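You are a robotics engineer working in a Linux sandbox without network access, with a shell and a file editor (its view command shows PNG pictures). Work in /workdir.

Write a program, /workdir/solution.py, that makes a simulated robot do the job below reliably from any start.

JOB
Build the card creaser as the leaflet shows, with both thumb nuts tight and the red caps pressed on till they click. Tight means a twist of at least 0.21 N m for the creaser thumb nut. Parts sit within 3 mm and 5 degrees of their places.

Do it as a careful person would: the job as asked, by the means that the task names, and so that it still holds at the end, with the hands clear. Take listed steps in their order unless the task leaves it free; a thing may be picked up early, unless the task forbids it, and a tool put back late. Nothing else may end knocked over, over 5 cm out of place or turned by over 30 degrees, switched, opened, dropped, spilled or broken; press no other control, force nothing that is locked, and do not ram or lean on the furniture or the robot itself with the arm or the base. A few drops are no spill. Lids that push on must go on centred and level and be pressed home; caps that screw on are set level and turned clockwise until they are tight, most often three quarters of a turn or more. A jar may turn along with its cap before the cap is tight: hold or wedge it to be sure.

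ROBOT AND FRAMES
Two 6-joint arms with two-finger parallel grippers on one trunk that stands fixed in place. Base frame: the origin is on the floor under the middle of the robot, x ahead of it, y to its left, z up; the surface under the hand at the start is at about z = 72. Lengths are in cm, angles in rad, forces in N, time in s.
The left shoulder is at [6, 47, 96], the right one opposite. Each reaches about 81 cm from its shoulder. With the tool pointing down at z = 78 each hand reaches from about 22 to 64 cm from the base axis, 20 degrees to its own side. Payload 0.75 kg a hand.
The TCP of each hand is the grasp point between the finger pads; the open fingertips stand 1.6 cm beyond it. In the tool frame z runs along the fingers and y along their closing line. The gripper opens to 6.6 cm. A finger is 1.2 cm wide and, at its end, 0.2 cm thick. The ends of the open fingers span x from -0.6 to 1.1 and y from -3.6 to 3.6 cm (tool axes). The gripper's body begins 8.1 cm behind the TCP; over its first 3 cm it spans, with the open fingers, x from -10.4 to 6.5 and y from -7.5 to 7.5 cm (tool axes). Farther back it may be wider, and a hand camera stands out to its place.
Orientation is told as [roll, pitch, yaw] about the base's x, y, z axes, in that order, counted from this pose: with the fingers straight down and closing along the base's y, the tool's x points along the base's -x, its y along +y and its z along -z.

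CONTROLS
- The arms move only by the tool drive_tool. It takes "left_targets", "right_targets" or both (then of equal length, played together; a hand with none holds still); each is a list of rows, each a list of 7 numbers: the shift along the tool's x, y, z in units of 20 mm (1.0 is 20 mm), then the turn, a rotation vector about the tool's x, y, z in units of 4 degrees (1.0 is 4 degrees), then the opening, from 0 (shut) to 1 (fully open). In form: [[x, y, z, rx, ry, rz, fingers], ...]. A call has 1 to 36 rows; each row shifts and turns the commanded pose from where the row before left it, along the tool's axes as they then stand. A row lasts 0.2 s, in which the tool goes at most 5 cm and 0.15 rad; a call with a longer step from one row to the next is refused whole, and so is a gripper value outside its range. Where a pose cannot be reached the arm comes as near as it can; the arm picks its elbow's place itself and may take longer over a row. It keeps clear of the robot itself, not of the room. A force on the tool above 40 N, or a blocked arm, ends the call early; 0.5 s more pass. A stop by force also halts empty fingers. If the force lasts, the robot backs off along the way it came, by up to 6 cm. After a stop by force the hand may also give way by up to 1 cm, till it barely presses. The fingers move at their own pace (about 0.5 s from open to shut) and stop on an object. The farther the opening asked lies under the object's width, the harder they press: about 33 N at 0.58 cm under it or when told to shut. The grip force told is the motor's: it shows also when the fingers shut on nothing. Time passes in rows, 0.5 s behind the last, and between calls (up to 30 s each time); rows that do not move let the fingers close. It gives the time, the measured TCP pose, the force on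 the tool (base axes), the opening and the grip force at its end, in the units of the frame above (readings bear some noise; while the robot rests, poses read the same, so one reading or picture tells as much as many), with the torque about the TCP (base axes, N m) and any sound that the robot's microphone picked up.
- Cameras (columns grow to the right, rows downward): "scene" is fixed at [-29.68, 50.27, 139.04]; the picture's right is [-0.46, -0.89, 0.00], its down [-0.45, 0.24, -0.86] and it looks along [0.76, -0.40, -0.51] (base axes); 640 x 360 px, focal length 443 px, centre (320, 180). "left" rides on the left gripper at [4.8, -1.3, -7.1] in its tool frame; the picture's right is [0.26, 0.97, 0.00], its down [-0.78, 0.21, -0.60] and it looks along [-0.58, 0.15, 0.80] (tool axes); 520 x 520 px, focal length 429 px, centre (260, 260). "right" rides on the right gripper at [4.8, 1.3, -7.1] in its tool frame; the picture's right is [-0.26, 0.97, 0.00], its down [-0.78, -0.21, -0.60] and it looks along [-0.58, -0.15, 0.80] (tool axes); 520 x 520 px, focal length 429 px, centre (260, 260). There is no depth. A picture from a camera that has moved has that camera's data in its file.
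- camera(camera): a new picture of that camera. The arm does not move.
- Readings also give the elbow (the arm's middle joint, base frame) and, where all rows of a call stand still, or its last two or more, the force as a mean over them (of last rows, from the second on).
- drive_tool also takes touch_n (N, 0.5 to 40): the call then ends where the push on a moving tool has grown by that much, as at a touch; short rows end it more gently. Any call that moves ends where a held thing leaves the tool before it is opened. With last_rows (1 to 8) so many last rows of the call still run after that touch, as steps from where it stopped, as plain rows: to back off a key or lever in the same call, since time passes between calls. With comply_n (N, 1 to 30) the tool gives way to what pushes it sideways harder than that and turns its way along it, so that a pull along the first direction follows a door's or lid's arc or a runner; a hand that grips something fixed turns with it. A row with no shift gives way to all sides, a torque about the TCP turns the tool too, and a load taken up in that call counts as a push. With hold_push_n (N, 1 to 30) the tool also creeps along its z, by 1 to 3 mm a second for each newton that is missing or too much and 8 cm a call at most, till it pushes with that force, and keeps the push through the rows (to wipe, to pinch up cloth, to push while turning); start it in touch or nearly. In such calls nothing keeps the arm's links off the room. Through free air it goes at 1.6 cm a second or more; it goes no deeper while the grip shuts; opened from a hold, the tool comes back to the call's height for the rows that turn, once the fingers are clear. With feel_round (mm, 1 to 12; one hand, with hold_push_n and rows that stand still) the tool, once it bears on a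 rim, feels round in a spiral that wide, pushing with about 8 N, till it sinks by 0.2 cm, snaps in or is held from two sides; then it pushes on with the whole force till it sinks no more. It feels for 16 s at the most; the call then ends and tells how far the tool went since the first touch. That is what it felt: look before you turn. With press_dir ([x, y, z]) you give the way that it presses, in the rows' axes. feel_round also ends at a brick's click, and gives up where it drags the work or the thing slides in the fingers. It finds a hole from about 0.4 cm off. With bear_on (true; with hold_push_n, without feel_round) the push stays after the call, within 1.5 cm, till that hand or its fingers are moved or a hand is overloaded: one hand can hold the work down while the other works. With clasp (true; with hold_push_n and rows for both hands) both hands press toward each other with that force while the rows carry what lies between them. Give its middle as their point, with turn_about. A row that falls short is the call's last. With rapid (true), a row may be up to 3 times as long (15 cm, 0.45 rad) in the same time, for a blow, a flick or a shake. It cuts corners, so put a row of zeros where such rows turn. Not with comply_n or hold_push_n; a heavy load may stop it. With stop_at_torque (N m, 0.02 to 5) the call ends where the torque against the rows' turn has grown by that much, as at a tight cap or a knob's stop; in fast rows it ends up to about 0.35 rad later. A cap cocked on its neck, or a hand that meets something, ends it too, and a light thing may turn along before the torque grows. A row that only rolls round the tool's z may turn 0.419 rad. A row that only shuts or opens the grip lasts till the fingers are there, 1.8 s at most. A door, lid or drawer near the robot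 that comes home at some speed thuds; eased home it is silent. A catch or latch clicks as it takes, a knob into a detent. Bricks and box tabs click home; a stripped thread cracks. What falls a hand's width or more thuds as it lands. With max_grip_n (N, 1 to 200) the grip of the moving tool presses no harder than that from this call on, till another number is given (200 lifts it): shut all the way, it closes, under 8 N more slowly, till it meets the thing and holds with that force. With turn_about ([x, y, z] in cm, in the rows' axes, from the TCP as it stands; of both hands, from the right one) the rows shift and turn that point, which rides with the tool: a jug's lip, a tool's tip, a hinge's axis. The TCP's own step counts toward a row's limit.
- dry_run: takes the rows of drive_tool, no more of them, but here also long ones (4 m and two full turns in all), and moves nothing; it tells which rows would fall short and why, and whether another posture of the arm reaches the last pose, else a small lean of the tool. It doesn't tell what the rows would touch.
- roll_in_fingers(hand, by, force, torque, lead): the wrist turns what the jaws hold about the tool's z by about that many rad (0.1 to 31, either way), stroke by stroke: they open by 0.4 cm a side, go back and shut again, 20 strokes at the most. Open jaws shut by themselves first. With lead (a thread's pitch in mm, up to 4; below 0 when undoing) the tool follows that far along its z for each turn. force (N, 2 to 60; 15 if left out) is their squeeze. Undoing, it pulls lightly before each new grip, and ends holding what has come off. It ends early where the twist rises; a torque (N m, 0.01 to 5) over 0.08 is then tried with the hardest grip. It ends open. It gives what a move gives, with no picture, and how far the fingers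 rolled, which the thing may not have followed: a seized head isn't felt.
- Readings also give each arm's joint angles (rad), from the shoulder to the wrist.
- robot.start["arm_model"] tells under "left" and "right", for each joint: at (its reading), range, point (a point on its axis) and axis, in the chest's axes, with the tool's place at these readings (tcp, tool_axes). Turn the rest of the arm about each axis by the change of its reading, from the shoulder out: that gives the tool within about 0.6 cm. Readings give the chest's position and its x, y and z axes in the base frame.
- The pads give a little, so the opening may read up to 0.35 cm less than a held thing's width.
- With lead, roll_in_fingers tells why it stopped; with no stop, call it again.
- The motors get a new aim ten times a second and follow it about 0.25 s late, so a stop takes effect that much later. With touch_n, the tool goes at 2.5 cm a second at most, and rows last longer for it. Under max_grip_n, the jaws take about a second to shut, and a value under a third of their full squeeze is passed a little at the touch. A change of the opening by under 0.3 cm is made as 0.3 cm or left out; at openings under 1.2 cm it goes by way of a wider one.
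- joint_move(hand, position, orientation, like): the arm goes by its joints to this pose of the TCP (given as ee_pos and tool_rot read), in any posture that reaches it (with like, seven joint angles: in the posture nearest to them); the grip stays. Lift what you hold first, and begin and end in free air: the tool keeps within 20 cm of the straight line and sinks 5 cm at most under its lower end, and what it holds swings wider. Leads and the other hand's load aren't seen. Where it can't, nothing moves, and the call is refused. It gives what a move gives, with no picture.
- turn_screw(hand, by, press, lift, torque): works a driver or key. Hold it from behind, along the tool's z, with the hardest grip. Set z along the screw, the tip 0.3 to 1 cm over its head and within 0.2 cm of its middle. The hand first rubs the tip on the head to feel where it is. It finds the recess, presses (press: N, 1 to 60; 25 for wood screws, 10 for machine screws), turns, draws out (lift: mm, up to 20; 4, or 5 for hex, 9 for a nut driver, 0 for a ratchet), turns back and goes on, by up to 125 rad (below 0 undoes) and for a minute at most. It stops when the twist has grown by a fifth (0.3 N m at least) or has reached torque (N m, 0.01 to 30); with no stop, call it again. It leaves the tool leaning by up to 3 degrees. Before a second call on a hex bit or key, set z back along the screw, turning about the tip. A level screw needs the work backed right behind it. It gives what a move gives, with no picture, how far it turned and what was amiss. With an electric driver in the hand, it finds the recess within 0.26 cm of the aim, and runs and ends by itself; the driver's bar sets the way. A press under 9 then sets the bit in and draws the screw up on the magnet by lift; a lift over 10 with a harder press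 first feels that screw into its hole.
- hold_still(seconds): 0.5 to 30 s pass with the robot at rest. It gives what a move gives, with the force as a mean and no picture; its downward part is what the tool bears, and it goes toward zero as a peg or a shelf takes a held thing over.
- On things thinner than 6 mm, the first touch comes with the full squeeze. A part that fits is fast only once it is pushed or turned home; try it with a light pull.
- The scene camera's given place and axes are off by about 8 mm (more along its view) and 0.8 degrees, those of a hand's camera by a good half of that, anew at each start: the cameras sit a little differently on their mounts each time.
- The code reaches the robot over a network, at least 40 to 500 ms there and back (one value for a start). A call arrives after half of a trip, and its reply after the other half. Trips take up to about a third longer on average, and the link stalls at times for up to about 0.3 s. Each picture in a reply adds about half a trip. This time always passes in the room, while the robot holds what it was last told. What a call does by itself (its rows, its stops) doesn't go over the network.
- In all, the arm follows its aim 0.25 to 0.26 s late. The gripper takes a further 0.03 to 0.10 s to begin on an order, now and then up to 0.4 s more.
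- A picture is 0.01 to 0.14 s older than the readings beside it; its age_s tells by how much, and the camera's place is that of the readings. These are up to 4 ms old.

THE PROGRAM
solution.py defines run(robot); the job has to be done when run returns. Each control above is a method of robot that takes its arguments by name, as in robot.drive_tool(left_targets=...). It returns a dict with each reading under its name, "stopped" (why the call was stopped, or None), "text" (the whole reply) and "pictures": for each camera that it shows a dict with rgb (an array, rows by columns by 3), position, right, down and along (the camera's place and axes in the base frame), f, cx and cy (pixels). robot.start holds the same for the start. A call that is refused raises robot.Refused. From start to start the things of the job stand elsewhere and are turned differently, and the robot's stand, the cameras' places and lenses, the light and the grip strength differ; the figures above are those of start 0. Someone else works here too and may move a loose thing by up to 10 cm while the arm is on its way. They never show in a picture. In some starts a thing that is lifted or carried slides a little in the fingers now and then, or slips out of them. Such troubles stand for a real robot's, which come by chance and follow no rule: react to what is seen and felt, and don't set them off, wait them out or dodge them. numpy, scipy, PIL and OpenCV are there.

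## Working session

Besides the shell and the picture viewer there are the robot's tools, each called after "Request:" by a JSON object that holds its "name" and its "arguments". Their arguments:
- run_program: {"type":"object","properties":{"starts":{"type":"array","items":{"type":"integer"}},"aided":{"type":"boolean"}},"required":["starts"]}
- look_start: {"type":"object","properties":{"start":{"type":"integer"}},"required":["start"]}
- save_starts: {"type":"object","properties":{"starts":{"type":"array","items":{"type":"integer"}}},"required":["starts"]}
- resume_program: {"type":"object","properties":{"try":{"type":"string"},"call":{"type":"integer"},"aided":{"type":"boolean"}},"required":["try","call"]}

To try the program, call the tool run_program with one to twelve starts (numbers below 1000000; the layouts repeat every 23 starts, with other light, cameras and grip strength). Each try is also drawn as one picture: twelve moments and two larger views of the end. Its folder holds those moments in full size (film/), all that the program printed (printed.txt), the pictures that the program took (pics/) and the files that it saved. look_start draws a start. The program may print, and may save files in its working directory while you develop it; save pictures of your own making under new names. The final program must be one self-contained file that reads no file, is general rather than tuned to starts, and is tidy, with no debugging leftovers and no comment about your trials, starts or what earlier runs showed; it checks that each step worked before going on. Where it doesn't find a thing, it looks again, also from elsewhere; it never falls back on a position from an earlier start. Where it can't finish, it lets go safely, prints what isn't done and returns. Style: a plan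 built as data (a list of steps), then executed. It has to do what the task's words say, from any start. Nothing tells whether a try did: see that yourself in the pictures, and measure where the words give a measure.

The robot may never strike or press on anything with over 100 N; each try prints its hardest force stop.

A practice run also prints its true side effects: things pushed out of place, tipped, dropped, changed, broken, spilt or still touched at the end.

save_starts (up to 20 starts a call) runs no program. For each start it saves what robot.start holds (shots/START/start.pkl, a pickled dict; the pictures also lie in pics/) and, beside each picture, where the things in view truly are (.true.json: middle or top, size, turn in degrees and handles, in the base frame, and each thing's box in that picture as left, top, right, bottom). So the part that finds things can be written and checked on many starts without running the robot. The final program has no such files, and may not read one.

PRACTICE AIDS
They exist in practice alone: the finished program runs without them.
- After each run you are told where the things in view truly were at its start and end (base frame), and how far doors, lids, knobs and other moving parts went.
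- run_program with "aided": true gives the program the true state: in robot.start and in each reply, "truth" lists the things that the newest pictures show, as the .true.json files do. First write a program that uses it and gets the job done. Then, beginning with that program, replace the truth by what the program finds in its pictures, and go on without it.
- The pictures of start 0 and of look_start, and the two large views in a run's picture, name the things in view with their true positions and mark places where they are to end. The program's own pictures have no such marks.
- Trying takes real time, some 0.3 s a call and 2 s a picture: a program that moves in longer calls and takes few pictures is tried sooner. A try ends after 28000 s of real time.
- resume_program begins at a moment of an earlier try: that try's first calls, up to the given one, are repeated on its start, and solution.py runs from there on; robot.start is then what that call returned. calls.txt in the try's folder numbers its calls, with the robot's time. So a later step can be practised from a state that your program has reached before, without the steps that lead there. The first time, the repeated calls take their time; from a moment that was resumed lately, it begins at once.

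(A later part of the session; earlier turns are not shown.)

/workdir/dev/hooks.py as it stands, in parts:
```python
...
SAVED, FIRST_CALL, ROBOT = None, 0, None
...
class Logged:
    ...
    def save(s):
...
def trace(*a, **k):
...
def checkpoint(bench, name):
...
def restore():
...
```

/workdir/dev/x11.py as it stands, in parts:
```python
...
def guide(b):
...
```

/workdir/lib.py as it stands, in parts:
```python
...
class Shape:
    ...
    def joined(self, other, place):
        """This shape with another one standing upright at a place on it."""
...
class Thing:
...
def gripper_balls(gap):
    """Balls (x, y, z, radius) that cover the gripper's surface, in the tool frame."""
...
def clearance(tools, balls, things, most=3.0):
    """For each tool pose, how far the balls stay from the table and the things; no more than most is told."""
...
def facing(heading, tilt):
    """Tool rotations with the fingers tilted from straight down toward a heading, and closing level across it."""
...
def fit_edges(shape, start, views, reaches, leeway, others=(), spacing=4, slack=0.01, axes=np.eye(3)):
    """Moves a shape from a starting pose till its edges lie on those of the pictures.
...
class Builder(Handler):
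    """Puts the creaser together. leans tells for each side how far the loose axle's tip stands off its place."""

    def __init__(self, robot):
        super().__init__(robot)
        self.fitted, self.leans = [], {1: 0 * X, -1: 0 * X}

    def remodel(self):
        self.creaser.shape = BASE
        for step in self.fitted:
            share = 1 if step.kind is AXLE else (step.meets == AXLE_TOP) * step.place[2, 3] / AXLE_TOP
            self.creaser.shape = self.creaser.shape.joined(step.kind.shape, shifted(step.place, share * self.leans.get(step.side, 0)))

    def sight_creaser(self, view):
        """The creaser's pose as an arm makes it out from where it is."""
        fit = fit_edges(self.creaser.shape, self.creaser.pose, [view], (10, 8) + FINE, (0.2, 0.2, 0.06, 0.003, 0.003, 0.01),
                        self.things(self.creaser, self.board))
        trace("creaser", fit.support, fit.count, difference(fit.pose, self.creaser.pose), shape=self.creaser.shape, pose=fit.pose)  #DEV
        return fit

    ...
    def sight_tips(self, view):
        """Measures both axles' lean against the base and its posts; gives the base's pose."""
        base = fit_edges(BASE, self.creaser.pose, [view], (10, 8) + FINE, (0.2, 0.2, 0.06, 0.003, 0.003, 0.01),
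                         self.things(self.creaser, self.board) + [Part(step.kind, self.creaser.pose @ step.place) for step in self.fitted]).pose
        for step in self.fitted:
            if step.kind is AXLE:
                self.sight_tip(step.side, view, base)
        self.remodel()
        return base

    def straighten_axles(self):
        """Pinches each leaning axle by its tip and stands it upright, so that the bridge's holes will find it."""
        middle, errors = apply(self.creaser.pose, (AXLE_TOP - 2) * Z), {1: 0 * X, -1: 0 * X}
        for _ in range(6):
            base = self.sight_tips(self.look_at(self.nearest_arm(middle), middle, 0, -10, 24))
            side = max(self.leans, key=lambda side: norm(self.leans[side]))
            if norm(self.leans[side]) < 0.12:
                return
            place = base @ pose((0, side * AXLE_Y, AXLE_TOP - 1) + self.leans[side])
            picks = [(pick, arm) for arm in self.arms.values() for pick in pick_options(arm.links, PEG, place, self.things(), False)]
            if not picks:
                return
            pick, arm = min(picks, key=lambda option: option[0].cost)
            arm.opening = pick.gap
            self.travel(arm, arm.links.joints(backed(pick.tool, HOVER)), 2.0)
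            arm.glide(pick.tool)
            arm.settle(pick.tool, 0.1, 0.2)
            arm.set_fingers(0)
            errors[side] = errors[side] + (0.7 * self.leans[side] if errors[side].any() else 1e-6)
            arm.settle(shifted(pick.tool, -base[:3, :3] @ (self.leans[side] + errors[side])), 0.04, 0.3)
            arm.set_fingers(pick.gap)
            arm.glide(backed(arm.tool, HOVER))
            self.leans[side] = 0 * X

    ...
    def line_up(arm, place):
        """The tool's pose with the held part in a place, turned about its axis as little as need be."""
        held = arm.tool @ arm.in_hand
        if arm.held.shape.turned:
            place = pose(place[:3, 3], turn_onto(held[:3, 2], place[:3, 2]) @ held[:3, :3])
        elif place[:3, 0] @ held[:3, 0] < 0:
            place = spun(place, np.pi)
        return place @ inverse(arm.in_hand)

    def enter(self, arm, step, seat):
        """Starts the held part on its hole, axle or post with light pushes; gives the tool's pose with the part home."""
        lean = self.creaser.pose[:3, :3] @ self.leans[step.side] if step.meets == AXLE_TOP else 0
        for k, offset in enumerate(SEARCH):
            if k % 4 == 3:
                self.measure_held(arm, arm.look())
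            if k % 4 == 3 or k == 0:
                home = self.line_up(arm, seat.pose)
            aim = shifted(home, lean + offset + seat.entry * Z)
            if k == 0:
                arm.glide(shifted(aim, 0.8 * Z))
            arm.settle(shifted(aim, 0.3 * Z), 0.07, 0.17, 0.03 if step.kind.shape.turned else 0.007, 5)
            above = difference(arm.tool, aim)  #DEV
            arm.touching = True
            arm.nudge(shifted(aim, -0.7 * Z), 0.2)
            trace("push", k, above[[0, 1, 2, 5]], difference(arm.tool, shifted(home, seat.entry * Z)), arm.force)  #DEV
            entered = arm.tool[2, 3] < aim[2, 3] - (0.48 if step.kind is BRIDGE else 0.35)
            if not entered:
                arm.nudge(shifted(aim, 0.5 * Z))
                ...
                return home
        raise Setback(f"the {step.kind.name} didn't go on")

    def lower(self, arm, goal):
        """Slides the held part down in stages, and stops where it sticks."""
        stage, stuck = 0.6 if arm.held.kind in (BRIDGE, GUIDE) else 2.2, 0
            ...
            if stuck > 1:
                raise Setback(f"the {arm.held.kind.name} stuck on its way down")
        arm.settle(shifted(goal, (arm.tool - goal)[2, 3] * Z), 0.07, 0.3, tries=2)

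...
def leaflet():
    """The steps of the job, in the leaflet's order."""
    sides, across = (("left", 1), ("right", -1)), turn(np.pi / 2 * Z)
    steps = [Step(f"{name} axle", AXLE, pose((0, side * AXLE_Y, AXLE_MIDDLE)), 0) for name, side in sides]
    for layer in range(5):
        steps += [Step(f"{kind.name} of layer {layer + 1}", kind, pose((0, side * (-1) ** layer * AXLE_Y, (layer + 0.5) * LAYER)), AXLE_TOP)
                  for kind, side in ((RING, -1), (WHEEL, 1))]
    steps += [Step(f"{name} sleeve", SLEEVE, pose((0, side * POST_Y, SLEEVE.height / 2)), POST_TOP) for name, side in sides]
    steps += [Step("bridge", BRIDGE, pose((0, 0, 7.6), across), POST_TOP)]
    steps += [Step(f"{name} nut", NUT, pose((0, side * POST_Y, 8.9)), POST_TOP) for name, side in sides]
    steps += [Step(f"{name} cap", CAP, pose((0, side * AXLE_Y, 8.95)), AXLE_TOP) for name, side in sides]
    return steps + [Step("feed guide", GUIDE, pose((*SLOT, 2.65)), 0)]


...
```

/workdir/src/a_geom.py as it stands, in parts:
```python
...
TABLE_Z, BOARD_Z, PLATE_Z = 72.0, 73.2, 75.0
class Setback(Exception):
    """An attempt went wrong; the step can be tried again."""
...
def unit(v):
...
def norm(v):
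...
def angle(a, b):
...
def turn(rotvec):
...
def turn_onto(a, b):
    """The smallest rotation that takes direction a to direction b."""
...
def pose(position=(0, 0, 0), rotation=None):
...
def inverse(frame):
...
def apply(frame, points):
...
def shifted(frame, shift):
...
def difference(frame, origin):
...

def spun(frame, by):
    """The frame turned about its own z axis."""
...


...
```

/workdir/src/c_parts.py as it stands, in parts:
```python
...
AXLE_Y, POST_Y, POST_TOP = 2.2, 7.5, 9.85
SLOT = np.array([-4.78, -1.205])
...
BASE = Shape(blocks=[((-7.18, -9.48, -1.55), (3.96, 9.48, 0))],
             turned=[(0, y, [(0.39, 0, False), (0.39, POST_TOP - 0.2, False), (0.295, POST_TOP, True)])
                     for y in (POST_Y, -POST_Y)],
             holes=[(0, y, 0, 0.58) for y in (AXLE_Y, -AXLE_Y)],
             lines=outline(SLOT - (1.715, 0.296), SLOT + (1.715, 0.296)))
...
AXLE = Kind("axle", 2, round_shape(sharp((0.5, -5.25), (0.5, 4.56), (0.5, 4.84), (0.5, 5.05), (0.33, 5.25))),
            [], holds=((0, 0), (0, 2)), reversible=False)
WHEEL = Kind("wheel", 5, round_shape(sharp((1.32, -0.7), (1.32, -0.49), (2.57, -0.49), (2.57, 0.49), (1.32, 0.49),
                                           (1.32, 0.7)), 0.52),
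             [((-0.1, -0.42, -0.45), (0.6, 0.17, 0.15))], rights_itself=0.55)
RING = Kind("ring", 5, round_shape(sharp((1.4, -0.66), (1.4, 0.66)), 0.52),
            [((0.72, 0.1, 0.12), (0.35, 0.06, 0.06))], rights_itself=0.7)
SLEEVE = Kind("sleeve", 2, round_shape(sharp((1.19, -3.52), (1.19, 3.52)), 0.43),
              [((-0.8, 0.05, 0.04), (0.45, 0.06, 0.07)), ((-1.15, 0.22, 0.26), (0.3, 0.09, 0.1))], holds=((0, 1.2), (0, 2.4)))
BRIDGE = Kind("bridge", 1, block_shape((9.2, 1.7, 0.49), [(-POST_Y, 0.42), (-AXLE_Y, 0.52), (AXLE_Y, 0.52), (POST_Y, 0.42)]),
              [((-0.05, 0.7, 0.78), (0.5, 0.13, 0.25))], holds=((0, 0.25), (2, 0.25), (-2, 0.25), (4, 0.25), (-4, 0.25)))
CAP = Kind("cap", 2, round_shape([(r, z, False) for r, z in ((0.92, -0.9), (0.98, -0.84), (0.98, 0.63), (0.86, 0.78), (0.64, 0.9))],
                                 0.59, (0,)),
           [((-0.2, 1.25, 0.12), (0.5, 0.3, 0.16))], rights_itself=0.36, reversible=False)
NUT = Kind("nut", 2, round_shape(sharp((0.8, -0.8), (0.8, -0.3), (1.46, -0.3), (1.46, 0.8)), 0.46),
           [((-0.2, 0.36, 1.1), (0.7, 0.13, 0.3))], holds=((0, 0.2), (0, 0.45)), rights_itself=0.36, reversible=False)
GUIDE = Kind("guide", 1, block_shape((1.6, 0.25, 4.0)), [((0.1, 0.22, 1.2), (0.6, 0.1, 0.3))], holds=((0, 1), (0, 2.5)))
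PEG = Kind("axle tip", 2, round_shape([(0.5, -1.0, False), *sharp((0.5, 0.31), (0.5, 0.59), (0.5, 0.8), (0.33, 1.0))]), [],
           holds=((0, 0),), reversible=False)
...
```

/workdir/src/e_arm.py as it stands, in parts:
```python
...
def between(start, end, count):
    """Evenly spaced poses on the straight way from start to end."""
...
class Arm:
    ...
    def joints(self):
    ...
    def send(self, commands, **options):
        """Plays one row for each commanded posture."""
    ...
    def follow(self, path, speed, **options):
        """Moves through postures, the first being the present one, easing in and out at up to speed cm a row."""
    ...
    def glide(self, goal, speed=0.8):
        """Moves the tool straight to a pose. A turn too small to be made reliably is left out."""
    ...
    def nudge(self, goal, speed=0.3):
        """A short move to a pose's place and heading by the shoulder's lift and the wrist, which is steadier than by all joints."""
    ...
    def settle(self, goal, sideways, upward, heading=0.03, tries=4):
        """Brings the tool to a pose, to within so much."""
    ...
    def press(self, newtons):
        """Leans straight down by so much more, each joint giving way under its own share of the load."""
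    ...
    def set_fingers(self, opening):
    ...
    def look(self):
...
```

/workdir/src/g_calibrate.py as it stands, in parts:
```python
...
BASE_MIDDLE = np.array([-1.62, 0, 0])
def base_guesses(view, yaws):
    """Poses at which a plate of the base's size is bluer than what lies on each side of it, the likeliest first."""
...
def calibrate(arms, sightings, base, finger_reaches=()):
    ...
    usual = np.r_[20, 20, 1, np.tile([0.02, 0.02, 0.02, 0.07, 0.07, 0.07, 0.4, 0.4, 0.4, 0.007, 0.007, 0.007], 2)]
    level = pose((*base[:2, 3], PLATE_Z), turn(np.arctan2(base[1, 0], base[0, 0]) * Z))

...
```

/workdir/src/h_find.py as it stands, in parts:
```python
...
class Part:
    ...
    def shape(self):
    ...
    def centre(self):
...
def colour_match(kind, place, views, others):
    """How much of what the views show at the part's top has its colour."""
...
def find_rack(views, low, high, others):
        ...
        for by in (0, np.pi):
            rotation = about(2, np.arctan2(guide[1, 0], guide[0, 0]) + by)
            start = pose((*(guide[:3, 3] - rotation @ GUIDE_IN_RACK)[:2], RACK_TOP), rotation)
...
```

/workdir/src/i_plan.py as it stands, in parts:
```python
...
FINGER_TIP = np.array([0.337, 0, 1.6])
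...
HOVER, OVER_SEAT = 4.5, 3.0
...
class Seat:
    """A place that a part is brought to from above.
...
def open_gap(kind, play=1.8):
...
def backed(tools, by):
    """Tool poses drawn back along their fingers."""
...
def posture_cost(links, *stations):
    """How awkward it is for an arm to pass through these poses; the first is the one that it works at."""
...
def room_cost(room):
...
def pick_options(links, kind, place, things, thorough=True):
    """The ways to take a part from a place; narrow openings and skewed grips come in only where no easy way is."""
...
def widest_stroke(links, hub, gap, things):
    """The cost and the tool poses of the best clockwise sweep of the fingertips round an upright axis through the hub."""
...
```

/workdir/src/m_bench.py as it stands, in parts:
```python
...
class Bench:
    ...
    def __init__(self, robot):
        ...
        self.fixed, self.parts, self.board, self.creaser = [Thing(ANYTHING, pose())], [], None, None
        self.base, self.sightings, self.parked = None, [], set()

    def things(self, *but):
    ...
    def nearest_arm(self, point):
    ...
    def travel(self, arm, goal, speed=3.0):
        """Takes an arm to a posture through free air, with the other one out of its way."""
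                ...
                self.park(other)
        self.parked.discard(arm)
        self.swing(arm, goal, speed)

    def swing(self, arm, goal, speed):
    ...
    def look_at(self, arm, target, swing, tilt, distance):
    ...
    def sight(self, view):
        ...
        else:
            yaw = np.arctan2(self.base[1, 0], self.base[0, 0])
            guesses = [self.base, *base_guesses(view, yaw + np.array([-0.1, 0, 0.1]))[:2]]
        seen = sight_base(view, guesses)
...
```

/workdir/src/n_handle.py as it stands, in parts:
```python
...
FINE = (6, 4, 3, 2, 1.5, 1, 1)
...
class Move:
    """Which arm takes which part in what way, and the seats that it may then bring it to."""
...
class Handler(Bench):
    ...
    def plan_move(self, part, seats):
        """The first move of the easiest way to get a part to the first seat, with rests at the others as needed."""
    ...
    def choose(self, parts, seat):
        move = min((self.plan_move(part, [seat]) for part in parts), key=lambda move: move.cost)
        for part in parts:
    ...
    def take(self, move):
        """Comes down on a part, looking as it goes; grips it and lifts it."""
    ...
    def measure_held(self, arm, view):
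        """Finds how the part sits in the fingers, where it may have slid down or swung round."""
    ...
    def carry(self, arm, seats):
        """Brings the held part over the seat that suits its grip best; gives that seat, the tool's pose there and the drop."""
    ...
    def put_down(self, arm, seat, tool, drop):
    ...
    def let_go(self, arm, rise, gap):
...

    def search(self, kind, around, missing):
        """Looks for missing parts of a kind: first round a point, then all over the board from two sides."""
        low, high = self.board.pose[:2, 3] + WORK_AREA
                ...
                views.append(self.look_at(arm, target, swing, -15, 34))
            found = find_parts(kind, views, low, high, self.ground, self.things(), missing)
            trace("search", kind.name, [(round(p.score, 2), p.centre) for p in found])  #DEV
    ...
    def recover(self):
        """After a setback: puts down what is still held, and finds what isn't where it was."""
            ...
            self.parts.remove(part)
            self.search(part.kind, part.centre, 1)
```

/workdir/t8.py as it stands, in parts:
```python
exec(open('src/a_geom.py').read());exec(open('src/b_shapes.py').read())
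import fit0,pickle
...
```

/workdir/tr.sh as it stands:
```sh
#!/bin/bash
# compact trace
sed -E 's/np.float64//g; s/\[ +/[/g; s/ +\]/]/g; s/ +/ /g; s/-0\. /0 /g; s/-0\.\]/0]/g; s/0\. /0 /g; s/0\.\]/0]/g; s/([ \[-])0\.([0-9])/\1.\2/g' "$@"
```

```bash
cd /workdir && cp -r src /tmp/src_035 && cat > src/p_build.py <<'EOF'


# ---------------------------------------------------------------- fitting parts

AXLE_MIDDLE, LAYER, ATTEMPTS = 3.9, 1.4, 9
AXLE_TOP = AXLE_MIDDLE + AXLE.height / 2
SEARCH = [0 * X] * 2 + [radius * turn(2.4 * k * Z) @ X for k, radius in enumerate(np.linspace(0.07, 0.22, 14))]
NUT_GAP, THREAD_LEAD, TIGHT, JOINT_DRAG = 4.0, 0.125, 0.21, 0.06


@dataclass(eq=False)
class Step:
    """A part and its place in the base's frame.

    meets: the height at which its foot meets its hole, axle or post
    proud: how far above its place it comes to rest until it is fastened
    fasten: the action that takes it home from there
    """
    name: str
    kind: Kind
    place: np.ndarray
    meets: float
    proud: float = 0.0
    fasten: object = None

    @property
    def side(self):
        return int(np.sign(self.place[1, 3]))

    def seat(self, base):
        entry = self.meets + self.kind.height / 2 - self.place[2, 3] - self.proud
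        return Seat(base @ shifted(self.place, self.proud * Z), entry,
                    fall=entry - self.kind.height if self.kind in (WHEEL, RING, SLEEVE) else 0)


class Builder(Handler):
    """Puts the creaser together.

    leans tells for each side how far the loose axle's tip stands off its place;
    placed is the part that has been let go at the present step's place.
    """

    def __init__(self, robot):
        super().__init__(robot)
        self.fitted, self.leans, self.placed = [], {1: 0 * X, -1: 0 * X}, None

    def place_of(self, step):
        """A step's place in the base's frame, with its axle's lean."""
        share = 1 if step.kind is AXLE else (step.meets == AXLE_TOP) * step.place[2, 3] / AXLE_TOP
        return shifted(step.place, share * self.leans.get(step.side, 0))

    def remodel(self):
        self.creaser.shape = BASE
        for step in self.fitted:
            self.creaser.shape = self.creaser.shape.joined(step.kind.shape, self.place_of(step))

    def sight_creaser(self, view):
        """The creaser's pose as an arm makes it out from where it is."""
        fit = fit_edges(self.creaser.shape, self.creaser.pose, [view], (10, 8) + FINE, (0.2, 0.2, 0.06, 0.003, 0.003, 0.01),
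                        self.things(self.creaser, self.board))
        trace("creaser", fit.support, fit.count, difference(fit.pose, self.creaser.pose), shape=self.creaser.shape, pose=fit.pose)  #DEV
        return fit

    def locate_creaser(self):
        """Finds the creaser anew, in case it has been moved."""
        middle, yaw = apply(self.creaser.pose, BASE_MIDDLE + 4 * Z), heading_of(self.creaser.pose)
        for swing in (0, 50, -50):
            view = self.look_at(self.nearest_arm(middle), middle, swing, -15, 34)
            for guess in [self.creaser.pose, *base_guesses(view, yaw + np.arange(-0.6, 0.7, 0.15))[:6]]:
                fit = fit_edges(self.creaser.shape, levelled(guess, PLATE_Z), [view], (14, 12, 10, 8) + FINE,
                                (3, 3, 0.05, 0.003, 0.003, 0.2), self.things(self.creaser, self.board), 6)
                trace("locate", fit.support, fit.count, difference(fit.pose, self.creaser.pose), shape=self.creaser.shape, pose=fit.pose)  #DEV
                if fit.support > 0.5 and fit.count > 100:
                    self.creaser.pose = levelled(fit.pose, PLATE_Z)
                    return

    def sight_tip(self, side, view, base):
        start = base @ pose((0, side * AXLE_Y, AXLE_TOP - 1) + self.leans[side])
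        fit = fit_edges(PEG.shape, start, [view], (12, 8) + FINE, (0.3, 0.3, 0.01, 0.02, 0.02, 0.02), [Thing(BASE, base)], spacing=3)
        if fit.count > 20 and fit.support > 0.5:
            self.leans[side] = apply(inverse(base), fit.pose[:3, 3]) * (1, 1, 0) - side * AXLE_Y * Y
        trace("tip", side, fit.support, fit.count, self.leans[side][:2], shape=PEG.shape, pose=fit.pose)  #DEV

    def sight_tips(self, view):
        """Measures both axles' lean against the base and its posts; gives the base's pose."""
        stacked = [Part(step.kind, self.creaser.pose @ step.place) for step in self.fitted]
        base = fit_edges(BASE, self.creaser.pose, [view], (10, 8) + FINE, (0.2, 0.2, 0.06, 0.003, 0.003, 0.01),
                         self.things(self.creaser, self.board) + stacked).pose
        for side in self.leans:
            self.sight_tip(side, view, base)
        self.remodel()
        return base

    def straighten_axles(self):
        """Pinches each leaning axle by its tip and stands it upright, so that the bridge's holes will find it."""
        middle, errors = apply(self.creaser.pose, (AXLE_TOP - 2) * Z), {1: 0 * X, -1: 0 * X}
        for _ in range(6):
            base = self.sight_tips(self.look_at(self.nearest_arm(middle), middle, 0, -10, 24))
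            side = max(self.leans, key=lambda side: norm(self.leans[side]))
            if norm(self.leans[side]) < 0.12:
                return
            place = base @ pose((0, side * AXLE_Y, AXLE_TOP - 1) + self.leans[side])
            picks = [(pick, arm) for arm in self.arms.values() for pick in pick_options(arm.links, PEG, place, self.things(), False)]
            if not picks:
                return
            pick, arm = min(picks, key=lambda option: option[0].cost)
            arm.opening = pick.gap
            self.travel(arm, arm.links.joints(backed(pick.tool, HOVER)), 2.0)
            arm.glide(pick.tool)
            arm.settle(pick.tool, 0.1, 0.2)
            arm.set_fingers(0)
            errors[side] = errors[side] + (0.7 * self.leans[side] if errors[side].any() else 1e-6)
            arm.settle(shifted(pick.tool, -base[:3, :3] @ (self.leans[side] + errors[side])), 0.04, 0.3)
            arm.set_fingers(pick.gap)
            arm.glide(backed(arm.tool, HOVER))
            self.leans[side] = 0 * X

    def clear_sight(self, arm, view):
        """The creaser's pose from the view, or from a little aside or above if that shows too little of it."""
        fits, here = [self.sight_creaser(view)], arm.tool
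        asides = np.array([shifted(here, way * 4.5 * here[:3, 1] + 2 * Z) for way in (1, -1)] + [backed(here, 6)])
        cost = posture_cost(arm.links, asides) + room_cost(clearance(asides, arm.balls, self.things(arm.held)) - 1)
        for aside in asides[np.isfinite(cost)]:
            if fits[-1].count < 150 or fits[-1].support < 0.4:
                arm.glide(aside)
                fits.append(self.sight_creaser(arm.look()))
                arm.glide(here)
        fit = max(fits, key=lambda fit: fit.support * min(fit.count, 150))
        if fit.support * min(fit.count, 150) < 40:
            raise Setback("the creaser isn't where it was")
        return fit.pose

    @staticmethod
    def line_up(arm, place):
        """The tool's pose with the held part in a place, turned about its axis as little as need be."""
        held = arm.tool @ arm.in_hand
        if arm.held.shape.turned:
            place = pose(place[:3, 3], turn_onto(held[:3, 2], place[:3, 2]) @ held[:3, :3])
        elif place[:3, 0] @ held[:3, 0] < 0:
            place = spun(place, np.pi)
        return place @ inverse(arm.in_hand)

    def enter(self, arm, step, seat):
        """Starts the held part on its hole, axle or post with light pushes; gives the tool's pose with the part seated."""
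        lean = self.creaser.pose[:3, :3] @ self.leans[step.side] if step.meets == AXLE_TOP else 0
        for k, offset in enumerate(SEARCH):
            if k % 4 == 3:
                self.measure_held(arm, arm.look())
            if k % 4 == 3 or k == 0:
                home = self.line_up(arm, seat.pose)
            aim = shifted(home, lean + offset + seat.entry * Z)
            if k == 0:
                arm.glide(shifted(aim, 0.8 * Z))
            arm.settle(shifted(aim, 0.3 * Z), 0.07, 0.17, 0.03 if step.kind.shape.turned else 0.007, 5)
            above = difference(arm.tool, aim)  #DEV
            arm.touching = True
            arm.nudge(shifted(aim, -0.7 * Z), 0.2)
            trace("push", k, above[[0, 1, 2, 5]], difference(arm.tool, shifted(home, seat.entry * Z)), arm.force)  #DEV
            entered = arm.tool[2, 3] < aim[2, 3] - (0.48 if step.kind is BRIDGE else 0.35)
            if not entered:
                arm.nudge(shifted(aim, 0.5 * Z))
            arm.touching = False
            if entered:
                return home
        raise Setback(f"the {step.kind.name} didn't go on")

    @staticmethod
    def lower(arm, goal):
        """Slides the held part down in stages, and stops where it sticks."""
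        stage, stuck = 0.6 if arm.held.kind in (BRIDGE, GUIDE) else 2.2, 0
        while (height := arm.tool[2, 3] - goal[2, 3]) > 0.3:
            aim = shifted(goal, max(height - stage, 0) * Z)
            arm.glide(aim, 0.5)
            stuck = max(stuck + arm.tool[2, 3] - aim[2, 3] - 0.15, 0)
            trace("lowered", difference(arm.tool, goal), arm.force, stuck)  #DEV
            if stuck > 1:
                raise Setback(f"the {arm.held.kind.name} stuck on its way down")
        arm.settle(shifted(goal, (arm.tool - goal)[2, 3] * Z), 0.07, 0.3, tries=2)

    def bring(self, step):
        """Moves a part for the step: to its place, or to a rest on the way there."""
        if not any(part.kind is step.kind for part in self.parts):
            self.search(step.kind, self.creaser.pose[:3, 3])
        if step.kind is BRIDGE:
            self.straighten_axles()
        move = self.choose([part for part in self.parts if part.kind is step.kind], step.seat(self.creaser.pose))
        trace("==", step.name, move.cost, move.arm and move.arm.hand, move.pick and np.degrees(angle(move.pick.tool[:3, 2], -Z)), len(move.seats or ()))  #DEV
        if not np.isfinite(move.cost):
            raise Setback(f"no {step.kind.name} was found that the arms can bring to its place")
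        arm, part = move.arm, move.part
        self.take(move)
        seat, tool, drop, view = self.carry(arm, move.seats)
        if not seat.entry:
            return self.put_down(arm, seat, tool, drop)
        seat, self.placed, arm.snapped = step.seat(self.clear_sight(arm, view)), part, False
        try:
            home = self.enter(arm, step, seat)
            self.lower(arm, shifted(home, drop * Z))
        except Setback:
            arm.touching, self.placed = True, None if arm.held else part
            arm.glide(shifted(arm.tool, (tool[2, 3] + seat.entry + OVER_SEAT - arm.tool[2, 3]) * Z), 0.5)
            raise
        self.let_go(arm, home[2, 3] + max(seat.entry + 2.5, 6) - arm.tool[2, 3], open_gap(part.kind, 0.8))

    def confirm(self, step):
        """Sees that the part has come to its place, looking from other sides as long as there is doubt."""
        part, self.placed, middle = self.placed, None, apply(self.creaser.pose, step.place[:3, 3])
        part.pose, part.score = self.creaser.pose @ step.place, 0
        for swing in (None, 0, 70, -70):
            view = self.busy_arm.look() if swing is None else self.look_at(self.nearest_arm(middle), middle, swing, 15, 22)
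            base = self.sight_creaser(view)
            place, others = base.pose @ self.place_of(step), [Thing(self.creaser.shape, base.pose)]
            fits = [fit_edges(part.shape, shifted(place, height * Z), [view], (12, 8) + FINE, (0.2, 0.2, 0.3, 0.05, 0.05, 0.05), others)
                    for height in {0, step.proud}]
            fit = max(fits, key=lambda fit: fit.support)
            miss, colour = difference(fit.pose, place), colour_match(part.kind, fit.pose, [view], others)
            trace("check", fit.support, fit.count, colour, miss, shape=part.shape, pose=fit.pose)  #DEV
            if fit.count > 40 and fit.support > 0.55 and colour > 0.1 and norm(miss[:2]) < 0.5:
                part.pose, part.score = self.creaser.pose @ inverse(base.pose) @ fit.pose, fit.support
                if -0.3 < miss[2] < step.proud + 0.3:
                    break
        else:
            raise Setback(f"the {step.kind.name} hasn't come to its place")
        if base.support > 0.55 and base.count > 200:
            self.creaser.pose = levelled(between(self.creaser.pose, base.pose, 3)[1], PLATE_Z)
        if step.kind in (AXLE, WHEEL, RING):
            self.sight_tip(step.side, view, base.pose)
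        self.placed = part

    def sight_placed(self, arm):
        """Brings the placed part's position up to date as an arm makes it out from close by."""
        part = self.placed
        fit = fit_edges(part.shape, pose(part.centre), [arm.look()], (12, 8) + FINE, (0.3, 0.3, 0.3, 0.01, 0.01, 0.01), spacing=3)
        trace("placed", fit.support, fit.count, apply(inverse(self.creaser.pose), fit.pose[:3, 3]), shape=part.shape, pose=fit.pose)  #DEV
        if fit.support < 0.4:
            arm.glide(backed(arm.tool, HOVER))
            raise Setback(f"the {part.kind.name} is lost from sight")
        part.pose = fit.pose

    @staticmethod
    def try_twist(arm, path):
        """Turns the gripped nut by small steps till it proves free, or as tight as it gets; gives the twist that it took."""
        step, twists = unit(path[1] - path[0]) * 0.045, []
        for _ in range(14):
            arm.send(np.tile(arm.command + step, (3, 1)))
            twists.append(arm.twist - JOINT_DRAG)
            trace("twist", (arm.command - arm.read)[5] * 1000, arm.read[5] * 1000, np.array(arm.reply[arm.hand + "_torque"]), arm.force)  #DEV
            steady = len(twists) > 3 and np.mean(twists[-2:]) < np.mean(twists[-4:-2]) + 0.005
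            if steady and (max(twists) < 0.4 * TIGHT or np.mean(twists[-2:]) > 1.1 * TIGHT):
                break
        return np.mean(sorted(twists)[-2:])

    def tighten(self, step):
        """Screws the placed nut down stroke by stroke, and stops once it has withstood the twist that makes it tight."""
        nut, start = self.placed, self.placed.centre
        hub = apply(self.creaser.pose, step.place[:3, 3] - 0.45 * Z)
        cost, tools, arm = min(((*widest_stroke(arm.links, hub, NUT_GAP, self.things(nut)), arm) for arm in self.arms.values()),
                               key=lambda option: option[0])
        if not np.isfinite(cost):
            raise Setback("the nut can't be reached for turning")
        sweep, stalled, arm.opening = np.radians(5) * len(tools), False, NUT_GAP
        trace("stroke", arm.hand, cost, len(tools), np.degrees(angle(tools[0, :3, 2], -Z)))  #DEV
        tools = shifted(tools, -hub - 0.45 * Z - np.linspace(0, 1.3 * THREAD_LEAD * sweep / (2 * np.pi), len(tools))[:, None] * Z)
        self.travel(arm, arm.links.joints(backed(shifted(tools[0], start), 3)))
        arm.glide(shifted(tools[0], start))
        for _ in range(int(2 * np.pi * step.proud / THREAD_LEAD / sweep * 1.6) + 5):
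            self.sight_placed(arm)
            path = arm.links.joints(shifted(tools, nut.centre))
            arm.settle(shifted(tools[0], nut.centre), 0.08, 0.15)
            arm.set_fingers(0)
            arm.touching, twist = True, 0
            if stalled:
                stalled, twist = False, self.try_twist(arm, path)
            else:
                arm.follow(path, 3.0, stop_at_torque=0.18)
                stalled = bool(arm.reply["stopped"]) or arm.twist > TIGHT
                trace("turned", arm.twist, arm.gap, difference(arm.tool, shifted(tools[-1], nut.centre)))  #DEV
            arm.set_fingers(NUT_GAP)
            arm.touching, seated = False, nut.centre[2] < hub[2] + 0.45 + 0.25
            if twist > TIGHT and seated:
                return arm.glide(backed(arm.tool, HOVER))
            back = path[:np.linalg.norm(path - arm.joints, axis=1).argmin() + 1]
            arm.follow(np.vstack([arm.joints, back[::-1]]), 3.8)
        arm.glide(backed(arm.tool, HOVER))
        raise Setback("the nut doesn't get tight")

    def press_home(self, step):
        """Presses on the placed cap with the shut fingertips, harder and harder till it clicks."""
        cap = self.placed
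        if self.busy_arm.snapped:
            return
        top = cap.centre + CAP.height / 2 * Z
        headings, leans = (a.ravel() for a in np.meshgrid(np.radians(np.arange(0, 360, 15)), np.radians([0, 10, 20, 30, 40])))
        tools = pose(top + 0.5 * np.sin(leans)[:, None] * Z, facing(headings, leans)) @ pose(-FINGER_TIP - 0.5 * (leans > 0)[:, None] * X)
        room = room_cost(clearance(tools, gripper_balls(2.0), self.things(cap), 1))
        costs = {arm: posture_cost(arm.links, tools, shifted(tools, HOVER * Z)) + room + 2 * leans for arm in self.arms.values()}
        arm = min(costs, key=lambda arm: costs[arm].min())
        tool, arm.opening, arm.snapped = tools[costs[arm].argmin()], 2.0, False
        self.travel(arm, arm.links.joints(shifted(tool, 2.5 * Z)))
        self.sight_placed(arm)
        tool = shifted(tool, cap.centre + CAP.height / 2 * Z - top)
        arm.set_fingers(0)
        arm.glide(shifted(tool, 0.6 * Z))
        arm.settle(shifted(tool, 0.2 * Z), 0.08, 0.15)
        arm.touching, pushed = True, 0
        arm.nudge(shifted(tool, -0.2 * Z))
        while not arm.snapped and pushed < 36 and arm.tool[2, 3] > tool[2, 3] - 0.6:
            arm.press(3)
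            pushed += 3
            trace("press", pushed, difference(arm.tool, tool), arm.force)  #DEV
        stood = arm.tool[2, 3] > tool[2, 3] - 0.6
        arm.press(-pushed)
        self.let_go(arm, HOVER, 2.0)
        if not arm.snapped and not stood:
            raise Setback("the fingers slid off the cap")

    def carry_out(self, step):
        """Does a step, going back over it after each setback."""
        trouble, self.tried, self.placed = None, [], None
        for _ in range(ATTEMPTS):
            try:
                if trouble:
                    self.locate_creaser()
                if self.placed is None:
                    self.recover()
                    self.bring(step)
                if self.placed is not None:
                    self.confirm(step)
                    if step.fasten:
                        step.fasten(self, step)
                        self.confirm(replace(step, proud=0))
                    self.parts.remove(self.placed)
                    self.fitted.append(step)
                    return self.remodel()
                trouble = None
            except Setback as setback:
                trouble = setback
                trace("setback", setback)  #DEV
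        raise trouble or Setback(f"the {step.kind.name} took too many moves")


def leaflet():
    """The steps of the job, in the leaflet's order."""
    sides, across = (("left", 1), ("right", -1)), turn(np.pi / 2 * Z)
    steps = [Step(f"{name} axle", AXLE, pose((0, side * AXLE_Y, AXLE_MIDDLE)), 0) for name, side in sides]
    for layer in range(5):
        steps += [Step(f"{kind.name} of layer {layer + 1}", kind, pose((0, side * (-1) ** layer * AXLE_Y, (layer + 0.5) * LAYER)), AXLE_TOP)
                  for kind, side in ((RING, -1), (WHEEL, 1))]
    steps += [Step(f"{name} sleeve", SLEEVE, pose((0, side * POST_Y, SLEEVE.height / 2)), POST_TOP) for name, side in sides]
    steps += [Step("bridge", BRIDGE, pose((0, 0, 7.6), across), POST_TOP)]
    steps += [Step(f"{name} nut", NUT, pose((0, side * POST_Y, 8.9)), POST_TOP, 0.75, Builder.tighten) for name, side in sides]
    steps += [Step(f"{name} cap", CAP, pose((0, side * AXLE_Y, 9.2)), AXLE_TOP, 0.15, Builder.press_home) for name, side in sides]
    return steps + [Step("feed guide", GUIDE, pose((*SLOT, 2.68)), 0)]
EOF
python3 - <<'EOF'
def sub(f,a,b):
    s=open(f).read(); assert s.count(a)==1,(f,a,s.count(a)); open(f,'w').write(s.replace(a,b))
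sub('src/a_geom.py','''def spun(frame, by):''','''def heading_of(frame):
    return np.arctan2(frame[1, 0], frame[0, 0])


def levelled(frame, z):
    return pose((*frame[:2, 3], z), turn(heading_of(frame) * Z))


def spun(frame, by):''')
sub('src/g_calibrate.py','level = pose((*base[:2, 3], PLATE_Z), turn(np.arctan2(base[1, 0], base[0, 0]) * Z))','level = levelled(base, PLATE_Z)')
sub('src/h_find.py','np.arctan2(guide[1, 0], guide[0, 0]) + by','heading_of(guide) + by')
sub('src/m_bench.py','''            yaw = np.arctan2(self.base[1, 0], self.base[0, 0])
            guesses = [self.base, *base_guesses(view, yaw + np.array([-0.1, 0, 0.1]))[:2]]''','''            guesses = [self.base, *base_guesses(view, heading_of(self.base) + np.array([-0.1, 0, 0.1]))[:2]]''')
sub('src/m_bench.py','''        self.parked.discard(arm)
''','''        self.parked.discard(arm)
        self.busy_arm = arm
''')
sub('src/m_bench.py','self.base, self.sightings, self.parked = None, [], set()','self.base, self.sightings, self.parked, self.busy_arm = None, [], set(), None')
sub('src/n_handle.py','''        move = min((self.plan_move(part, [seat]) for part in parts), key=lambda move: move.cost)''','''        move = min((self.plan_move(part, [seat]) for part in parts), key=lambda move: move.cost, default=Move(np.inf))''')
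sub('src/n_handle.py','def search(self, kind, around, missing):\n        """Looks for missing parts of a kind:','def search(self, kind, around):\n        """Looks for missing parts of a kind:')
sub('src/n_handle.py','self.ground, self.things(), missing)','self.ground, self.things(), 1)')
sub('src/n_handle.py','self.search(part.kind, part.centre, 1)','self.search(part.kind, part.centre)')
EOF
cat > dev/x12.py <<'EOF'
def truth_of(name, near):
    tr = [l[2] for l in ROBOT.log if l[2].get('truth')][-1]['truth']
    tr = tr.get('things', []) if isinstance(tr, dict) else tr
    return [(t['centre'], t['yaw'], t['tilt']) for t in tr if name in t['name'] and norm(np.array(t['centre']) - near) < 4]
_sp = Builder.sight_placed
def _sight(self, arm):
    _sp(self, arm); trace('truth', truth_of(self.placed.kind.name, self.placed.centre))
Builder.sight_placed = _sight
def run(robot):
    robot = Logged(robot)
    try:
        b = restore(); arm = b.arms['right']; b.placed = arm.held; b.busy_arm = arm
        steps = leaflet(); b.fitted = steps[:15]; b.remodel()
        b.let_go(arm, 6, 4.0)
        b.confirm(steps[16]); b.tighten(steps[16]); b.confirm(replace(steps[16], proud=0)); trace('truth', truth_of('nut', b.placed.centre))
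        b.parts.remove(b.placed); b.fitted.append(steps[16]); b.remodel()
        for k in (17, 18, 15, 19):
            checkpoint(b, k); b.carry_out(steps[k])
        checkpoint(b, 'end')
    except Exception:
        _tb.print_exc(limit=-3)
    finally:
        robot.save()
EOF
python3 build.py dev x12 ck=033_start9:on && python3 -c "import solution" && cat t40.py t27.py
```

```text
/workdir/runs/033_start9/ck_on_822.pkl
"""offline run through the plan on the 23 layouts"""
from t27 import *
from multiprocessing import Pool
def bench(k):
    base,arms,fixed,parts=world(k)
    b=Builder.__new__(Builder);b.arms=arms;b.board,b.creaser=fixed[:2];b.fixed=fixed+[Thing(BACKDROP,base),Thing(PLATFORM,pose())];b.tried=[];b.parts=parts;b.base=base
    return b
def sim(k):
    b=bench(k);out=[];t=time.time()
    for step in leaflet():
        for tr in range(4):
            parts=[p for p in b.parts if p.kind is step.kind]
            m=b.choose(parts,step.seat(b.creaser.pose))
            if not np.isfinite(m.cost):
                out.append(f'{step.kind.name}:INF{[(p.centre-b.base[:3,3])[:2].round().tolist() for p in parts]}');part=parts[0];break
            part=m.part;g=inverse(m.pick.frame)@m.pick.tool if step.kind is not BRIDGE else backed(grips(BRIDGE)[0][m.pick.grip],-.6)
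            o=[(seat_options(m.arm.links,step.kind,s,g[None],b.things(part))[0][0]+s.work_left,s) for s in m.seats];c,s=min(o,key=lambda o:o[0])
            if m.cost>2.5 or not s.entry or not np.isfinite(c): out.append(f'{step.kind.name}{(part.centre-b.base[:3,3])[:2].round().astype(int).tolist()}:{m.pick.cost:.1f}+{c:.1f}'+('' if s.entry else '>rest'+('L' if s.pose[2,2]<.5 else '')))
            if s.entry: break
            part.pose=s.pose
        b.parts.remove(part);b.creaser.shape=b.creaser.shape.joined(part.shape,step.place)
    return f'{k} {time.time()-t:.0f}s '+' '.join(out)
if __name__=='__main__':
    with Pool(2) as p:
        for r in p.imap(sim,[int(a) for a in sys.argv[1:]] or range(23)): print(r,flush=True)
from sv import *
import pickle,time,sys
R=pickle.load(open('found.pkl','rb'));K={k.name:k for k in LOOSE_KINDS}
def world(k):
    run=RUNS[k];base,arms,_=arms_of(run);base=shifted(base,0.2*Z)
    rack=R[run]['rack'][0][0]
    parts=[Part(AXLE,rack@pose(a)) for a in AXLES_IN_RACK]+[Part(GUIDE,rack@pose(GUIDE_IN_RACK))]
    for n,kind in K.items(): parts+=[Part(kind,spun(p,np.pi/2) if kind is BRIDGE else p,s) for p,s in R[run][n][:kind.count]]
    return base,arms,[Thing(BOARD,base),Thing(BASE,base),Thing(RACK,rack)],parts
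if __name__=='__main__':
    base,arms,fixed,parts=world(int(sys.argv[1]))
    for p in parts:
        s=f'{p.kind.name:7s}{(p.centre-base[:3,3]).round()} tilt {np.degrees(angle(p.axis,Z)):.0f}';t=time.time()
        for h,a in arms.items():
            c,tools=pick_options(a.links,p.kind,p.pose,fixed+[q for q in parts if q is not p])
            g=grips(p.kind)[0];ph=np.degrees(np.arctan2(g[:,0,2],-g[:,2,2]))[np.isfinite(c)].round().astype(int)
            s+=f'  {h} {c.min():.2f} {(int(ph.min()),int(ph.max())) if len(ph) else ""}'
        print(s,f'{time.time()-t:.2f}s')
    for kind,seat in((AXLE,Seat(base@pose((0,2.2,3.75)),1.5)),(WHEEL,Seat(base@pose((0,2.2,.7)),9)),(RING,Seat(base@pose((0,-2.2,.7)),9))):
        ax=[Part(AXLE,base@pose((0,y,3.75))) for y in(2.2,-2.2)] if kind is not AXLE else []
        for h,a in arms.items():
            t=time.time();g=grips(kind)[0];c,tools,drop=seat_options(a.links,kind,seat,backed(g,-.5),fixed+ax+parts[2:]);ph=np.degrees(np.arctan2(g[:,0,2],-g[:,2,2])).round().astype(int)
            print(kind.name,h,[(int(p),round(float(x),1),round(float(d),1)) for p,x,d in zip(ph,c,drop) if np.isfinite(x)][:12],f'{time.time()-t:.2f}s')
```

```bash
cd /workdir && sed -i 's/b.creaser.shape=b.creaser.shape.joined(part.shape,step.place)$/b.creaser.shape=b.creaser.shape.joined(part.shape,step.place)\n        if step.kind is NUT:\n            cs=[widest_stroke(a.links,apply(b.base,step.place[:3,3]-.45*Z),4.0,[t for t in b.things() if t is not b.creaser]+[Thing(sh,b.base)]) for a in b.arms.values()];c,t_=min(cs,key=lambda s:s[0])\n            if c>0.6: out.append(f"stroke:{c:.1f}/{0 if t_ is None else 5*len(t_)}")\n        sh=b.creaser.shape/' t40.py && (export OMP_NUM_THREADS=1; nohup python3 t40.py > plan1.txt 2>&1 &) ; echo started
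```

```text
startedsed: -e expression #1, char 412: unknown option to 's'
```

Request:
{"name": "resume_program", "arguments": {"try": "033_start9", "call": 822, "aided": true}}

```text
start 9: the program ran to its end; ended at 2335 s after 105 calls; force stops 0; side effects: none; picture: runs/036_start9/film.png
truly, at the start (base frame, cm): steel axle middle [51.0, -26.5, 79.0], turned -90.0 degrees; steel axle middle [51.0, -32.5, 79.0], turned -90.0 degrees; creasing wheel middle [30.3, 18.9, 73.9], turned -1.0 degrees; spacer ring middle [30.4, 2.6, 73.9], turned -100.0 degrees; creasing wheel middle [28.5, -4.0, 73.9], turned 85.0 degrees; spacer ring middle [56.4, 10.2, 73.9], turned -163.0 degrees; creasing wheel middle [43.2, 6.4, 73.9], turned -170.0 degrees; spacer ring middle [42.8, 16.6, 73.9], turned 118.0 degrees; creasing wheel middle [41.1, 22.7, 73.9], turned 8.0 degrees; spacer ring middle [56.8, 23.5, 73.9], turned -169.0 degrees; creasing wheel middle [50.2, 21.0, 73.9], turned 111.0 degrees; spacer ring middle [56.8, -3.9, 73.9], turned 160.0 degrees; post sleeve middle [30.0, -12.5, 76.8], turned 82.0 degrees; post sleeve middle [61.4, -10.1, 73.1], turned -86.0 degrees; bridge plate middle [51.5, -9.0, 73.7], turned -90.0 degrees; feed guide middle [51.0, -39.0, 77.8], turned -90.0 degrees
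truly, at the end (base frame, cm): steel axle middle [40.4, -10.2, 78.9], turned -54.0 degrees; steel axle middle [40.4, -5.8, 78.9], turned -33.0 degrees; creasing wheel middle [40.4, -5.8, 78.5], turned 156.0 degrees; creasing wheel middle [40.4, -5.8, 75.7], turned 118.0 degrees; creasing wheel middle [40.5, -10.2, 79.9], turned -137.0 degrees; creasing wheel middle [40.4, -10.2, 77.1], turned 100.0 degrees; spacer ring middle [40.5, -10.2, 81.3], turned -60.0 degrees; creasing wheel middle [40.4, -5.8, 81.3], turned 113.0 degrees; post sleeve middle [40.4, -0.5, 78.6], turned 97.0 degrees; post sleeve middle [40.4, -15.5, 78.6], turned 157.0 degrees; bridge plate middle [40.4, -8.0, 82.6], turned -90.0 degrees; feed guide middle [51.0, -39.0, 77.8], turned -90.0 degrees; creaser thumb nut middle [40.4, -15.5, 83.9], turned 168.0 degrees; creaser thumb nut middle [32.3, -44.4, 74.0], turned -40.0 degrees; axle cap middle [45.2, -28.1, 74.1], turned -51.0 degrees; creaser base middle [38.8, -8.0, 79.0], turned -90.0 degrees
Traceback (most recent call last):
  File "solution.py", line 1926, in run
    checkpoint(b, k); b.carry_out(steps[k])
    ~~~~~~~~~~^^^^^^
  File "solution.py", line 1895, in checkpoint
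    open(f'ck_{name}_{FIRST_CALL + len(ROBOT.log) - 1}.pkl', 'wb').write(_dumps(bench))
                                                                         ~~~~~~^^^^^^^
  File "solution.py", line 1893, in _dumps
    f = _io.BytesIO(); P(f).dump(thing); return f.getvalue()
                       ~~~~~~~~~^^^^^^^
_pickle.PicklingError: Can't pickle <function Builder.tighten at 0x7fa4043eda80>: import of module '<run_path>' failed
```

```bash
cd /workdir && ./tr.sh runs/036_start9/trace.txt | cut -c1-150 | tail -42; python3 - <<'EOF'
s=open('t40.py').read()
s=s.replace('''b.parts.remove(part);b.creaser.shape=b.creaser.shape.joined(part.shape,step.place)''','''b.parts.remove(part)
        if step.kind is NUT:
            c,t_=min([widest_stroke(a.links,apply(b.base,step.place[:3,3]-.45*Z),4.0,b.things()) for a in b.arms.values()],key=lambda s:s[0])
            if c>0.6: out.append(f"stroke:{c:.1f}/{0 if t_ is None else 5*len(t_)}")
        b.creaser.shape=b.creaser.shape.joined(part.shape,step.place)''')
open('t40.py','w').write(s)
EOF
(export OMP_NUM_THREADS=1; nohup python3 t40.py > plan1.txt 2>&1 &)
```

```text
826 1978s creaser .70 613 [-.08 .03 .02 0 0 0]
826 1978s check .69 136 .96 [.08 -.02 .7 .03 .02 0]
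826 1978s stroke right .33 60 .00
830 1989s placed .68 269 [-.1 -7.46 9.61]
830 1989s truth [([40.5, -15.5, 84.7], -168.0, 0)]
838 2022s turned .00 2.90 [.05 -.24 .11 -.01 0 -.01]
843 2039s placed .64 284 [-.04 -7.53 9.62]
843 2039s truth [([40.5, -15.5, 84.6], -102.0, 0)]
849 2064s turned .03 2.86 [.06 .02 .01 0 0 .01]
854 2080s placed .72 272 [-.09 -7.51 9.4]
854 2080s truth [([40.5, -15.5, 84.4], -35.0, 0)]
860 2109s turned .06 2.83 [.04 -.15 -.01 -.01 .01 0]
865 2126s placed .68 282 [-.09 -7.49 9.27]
865 2126s truth [([40.5, -15.5, 84.3], 31.0, 0)]
869 2147s turned .05 2.84 [.08 -.03 .03 0 -.01 0]
874 2163s placed .67 283 [-.1 -7.48 9.21]
874 2163s truth [([40.5, -15.5, 84.2], 94.0, 0)]
878 2184s turned .06 2.90 [.09 -.17 .04 0 .01 0]
883 2201s placed .70 276 [-.08 -7.51 9.11]
883 2201s truth [([40.4, -15.5, 84.1], 159.0, 0)]
889 2228s turned .08 2.90 [.05 -.09 .02 0 0 .01]
894 2245s placed .70 280 [-.11 -7.47 9.]
894 2245s truth [([40.4, -15.5, 84.0], -135.0, 0)]
901 2275s turned .08 2.88 [.09 -.11 .04 -.01 0 0]
906 2292s placed .70 282 [-.09 -7.5 8.9]
906 2292s truth [([40.4, -15.5, 83.9], -68.0, 0)]
910 2306s ! drive_tool stopped in row 10 (right hand): the torque grew by the amount asked; the commanded pose is now the measured one []
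910 2306s turned -.14 2.83 [.18 .31 .15 -.01 .01 3.04]
914 2315s placed .68 283 [-.09 -7.47 8.86]
914 2315s truth [([40.4, -15.5, 83.9], 174.0, 0)]
917 2320s twist 48.61 -2561.01 [.04 .08 .26] [2. 1. .1]
918 2322s twist 58.61 -2526.01 [.08 -.1 .37] [.2 0 -.1]
919 2323s twist 65.60 -2488.01 [-.02 -.04 .4] [2.7 2.9 -.8]
920 2324s twist 70.60 -2448.01 [-.15 .1 .44] [4.4 2.4 .1]
921 2326s twist 73.60 -2406.01 [-.07 0 .45] [2.6 1.5 -1.3]
922 2327s twist 67.60 -2355.01 [.07 -.02 .42] [1. -.4 -3.1]
923 2329s twist 65.60 -2308.01 [-.14 .06 .39] [2.1 1.4 1.1]
927 2335s creaser .74 546 [-.07 -.03 .04 -.01 0 0]
927 2335s check .75 137 .97 [.08 -.02 -.03 0 0 0]
927 2335s truth [([40.4, -15.5, 83.9], 168.0, 0)]
```

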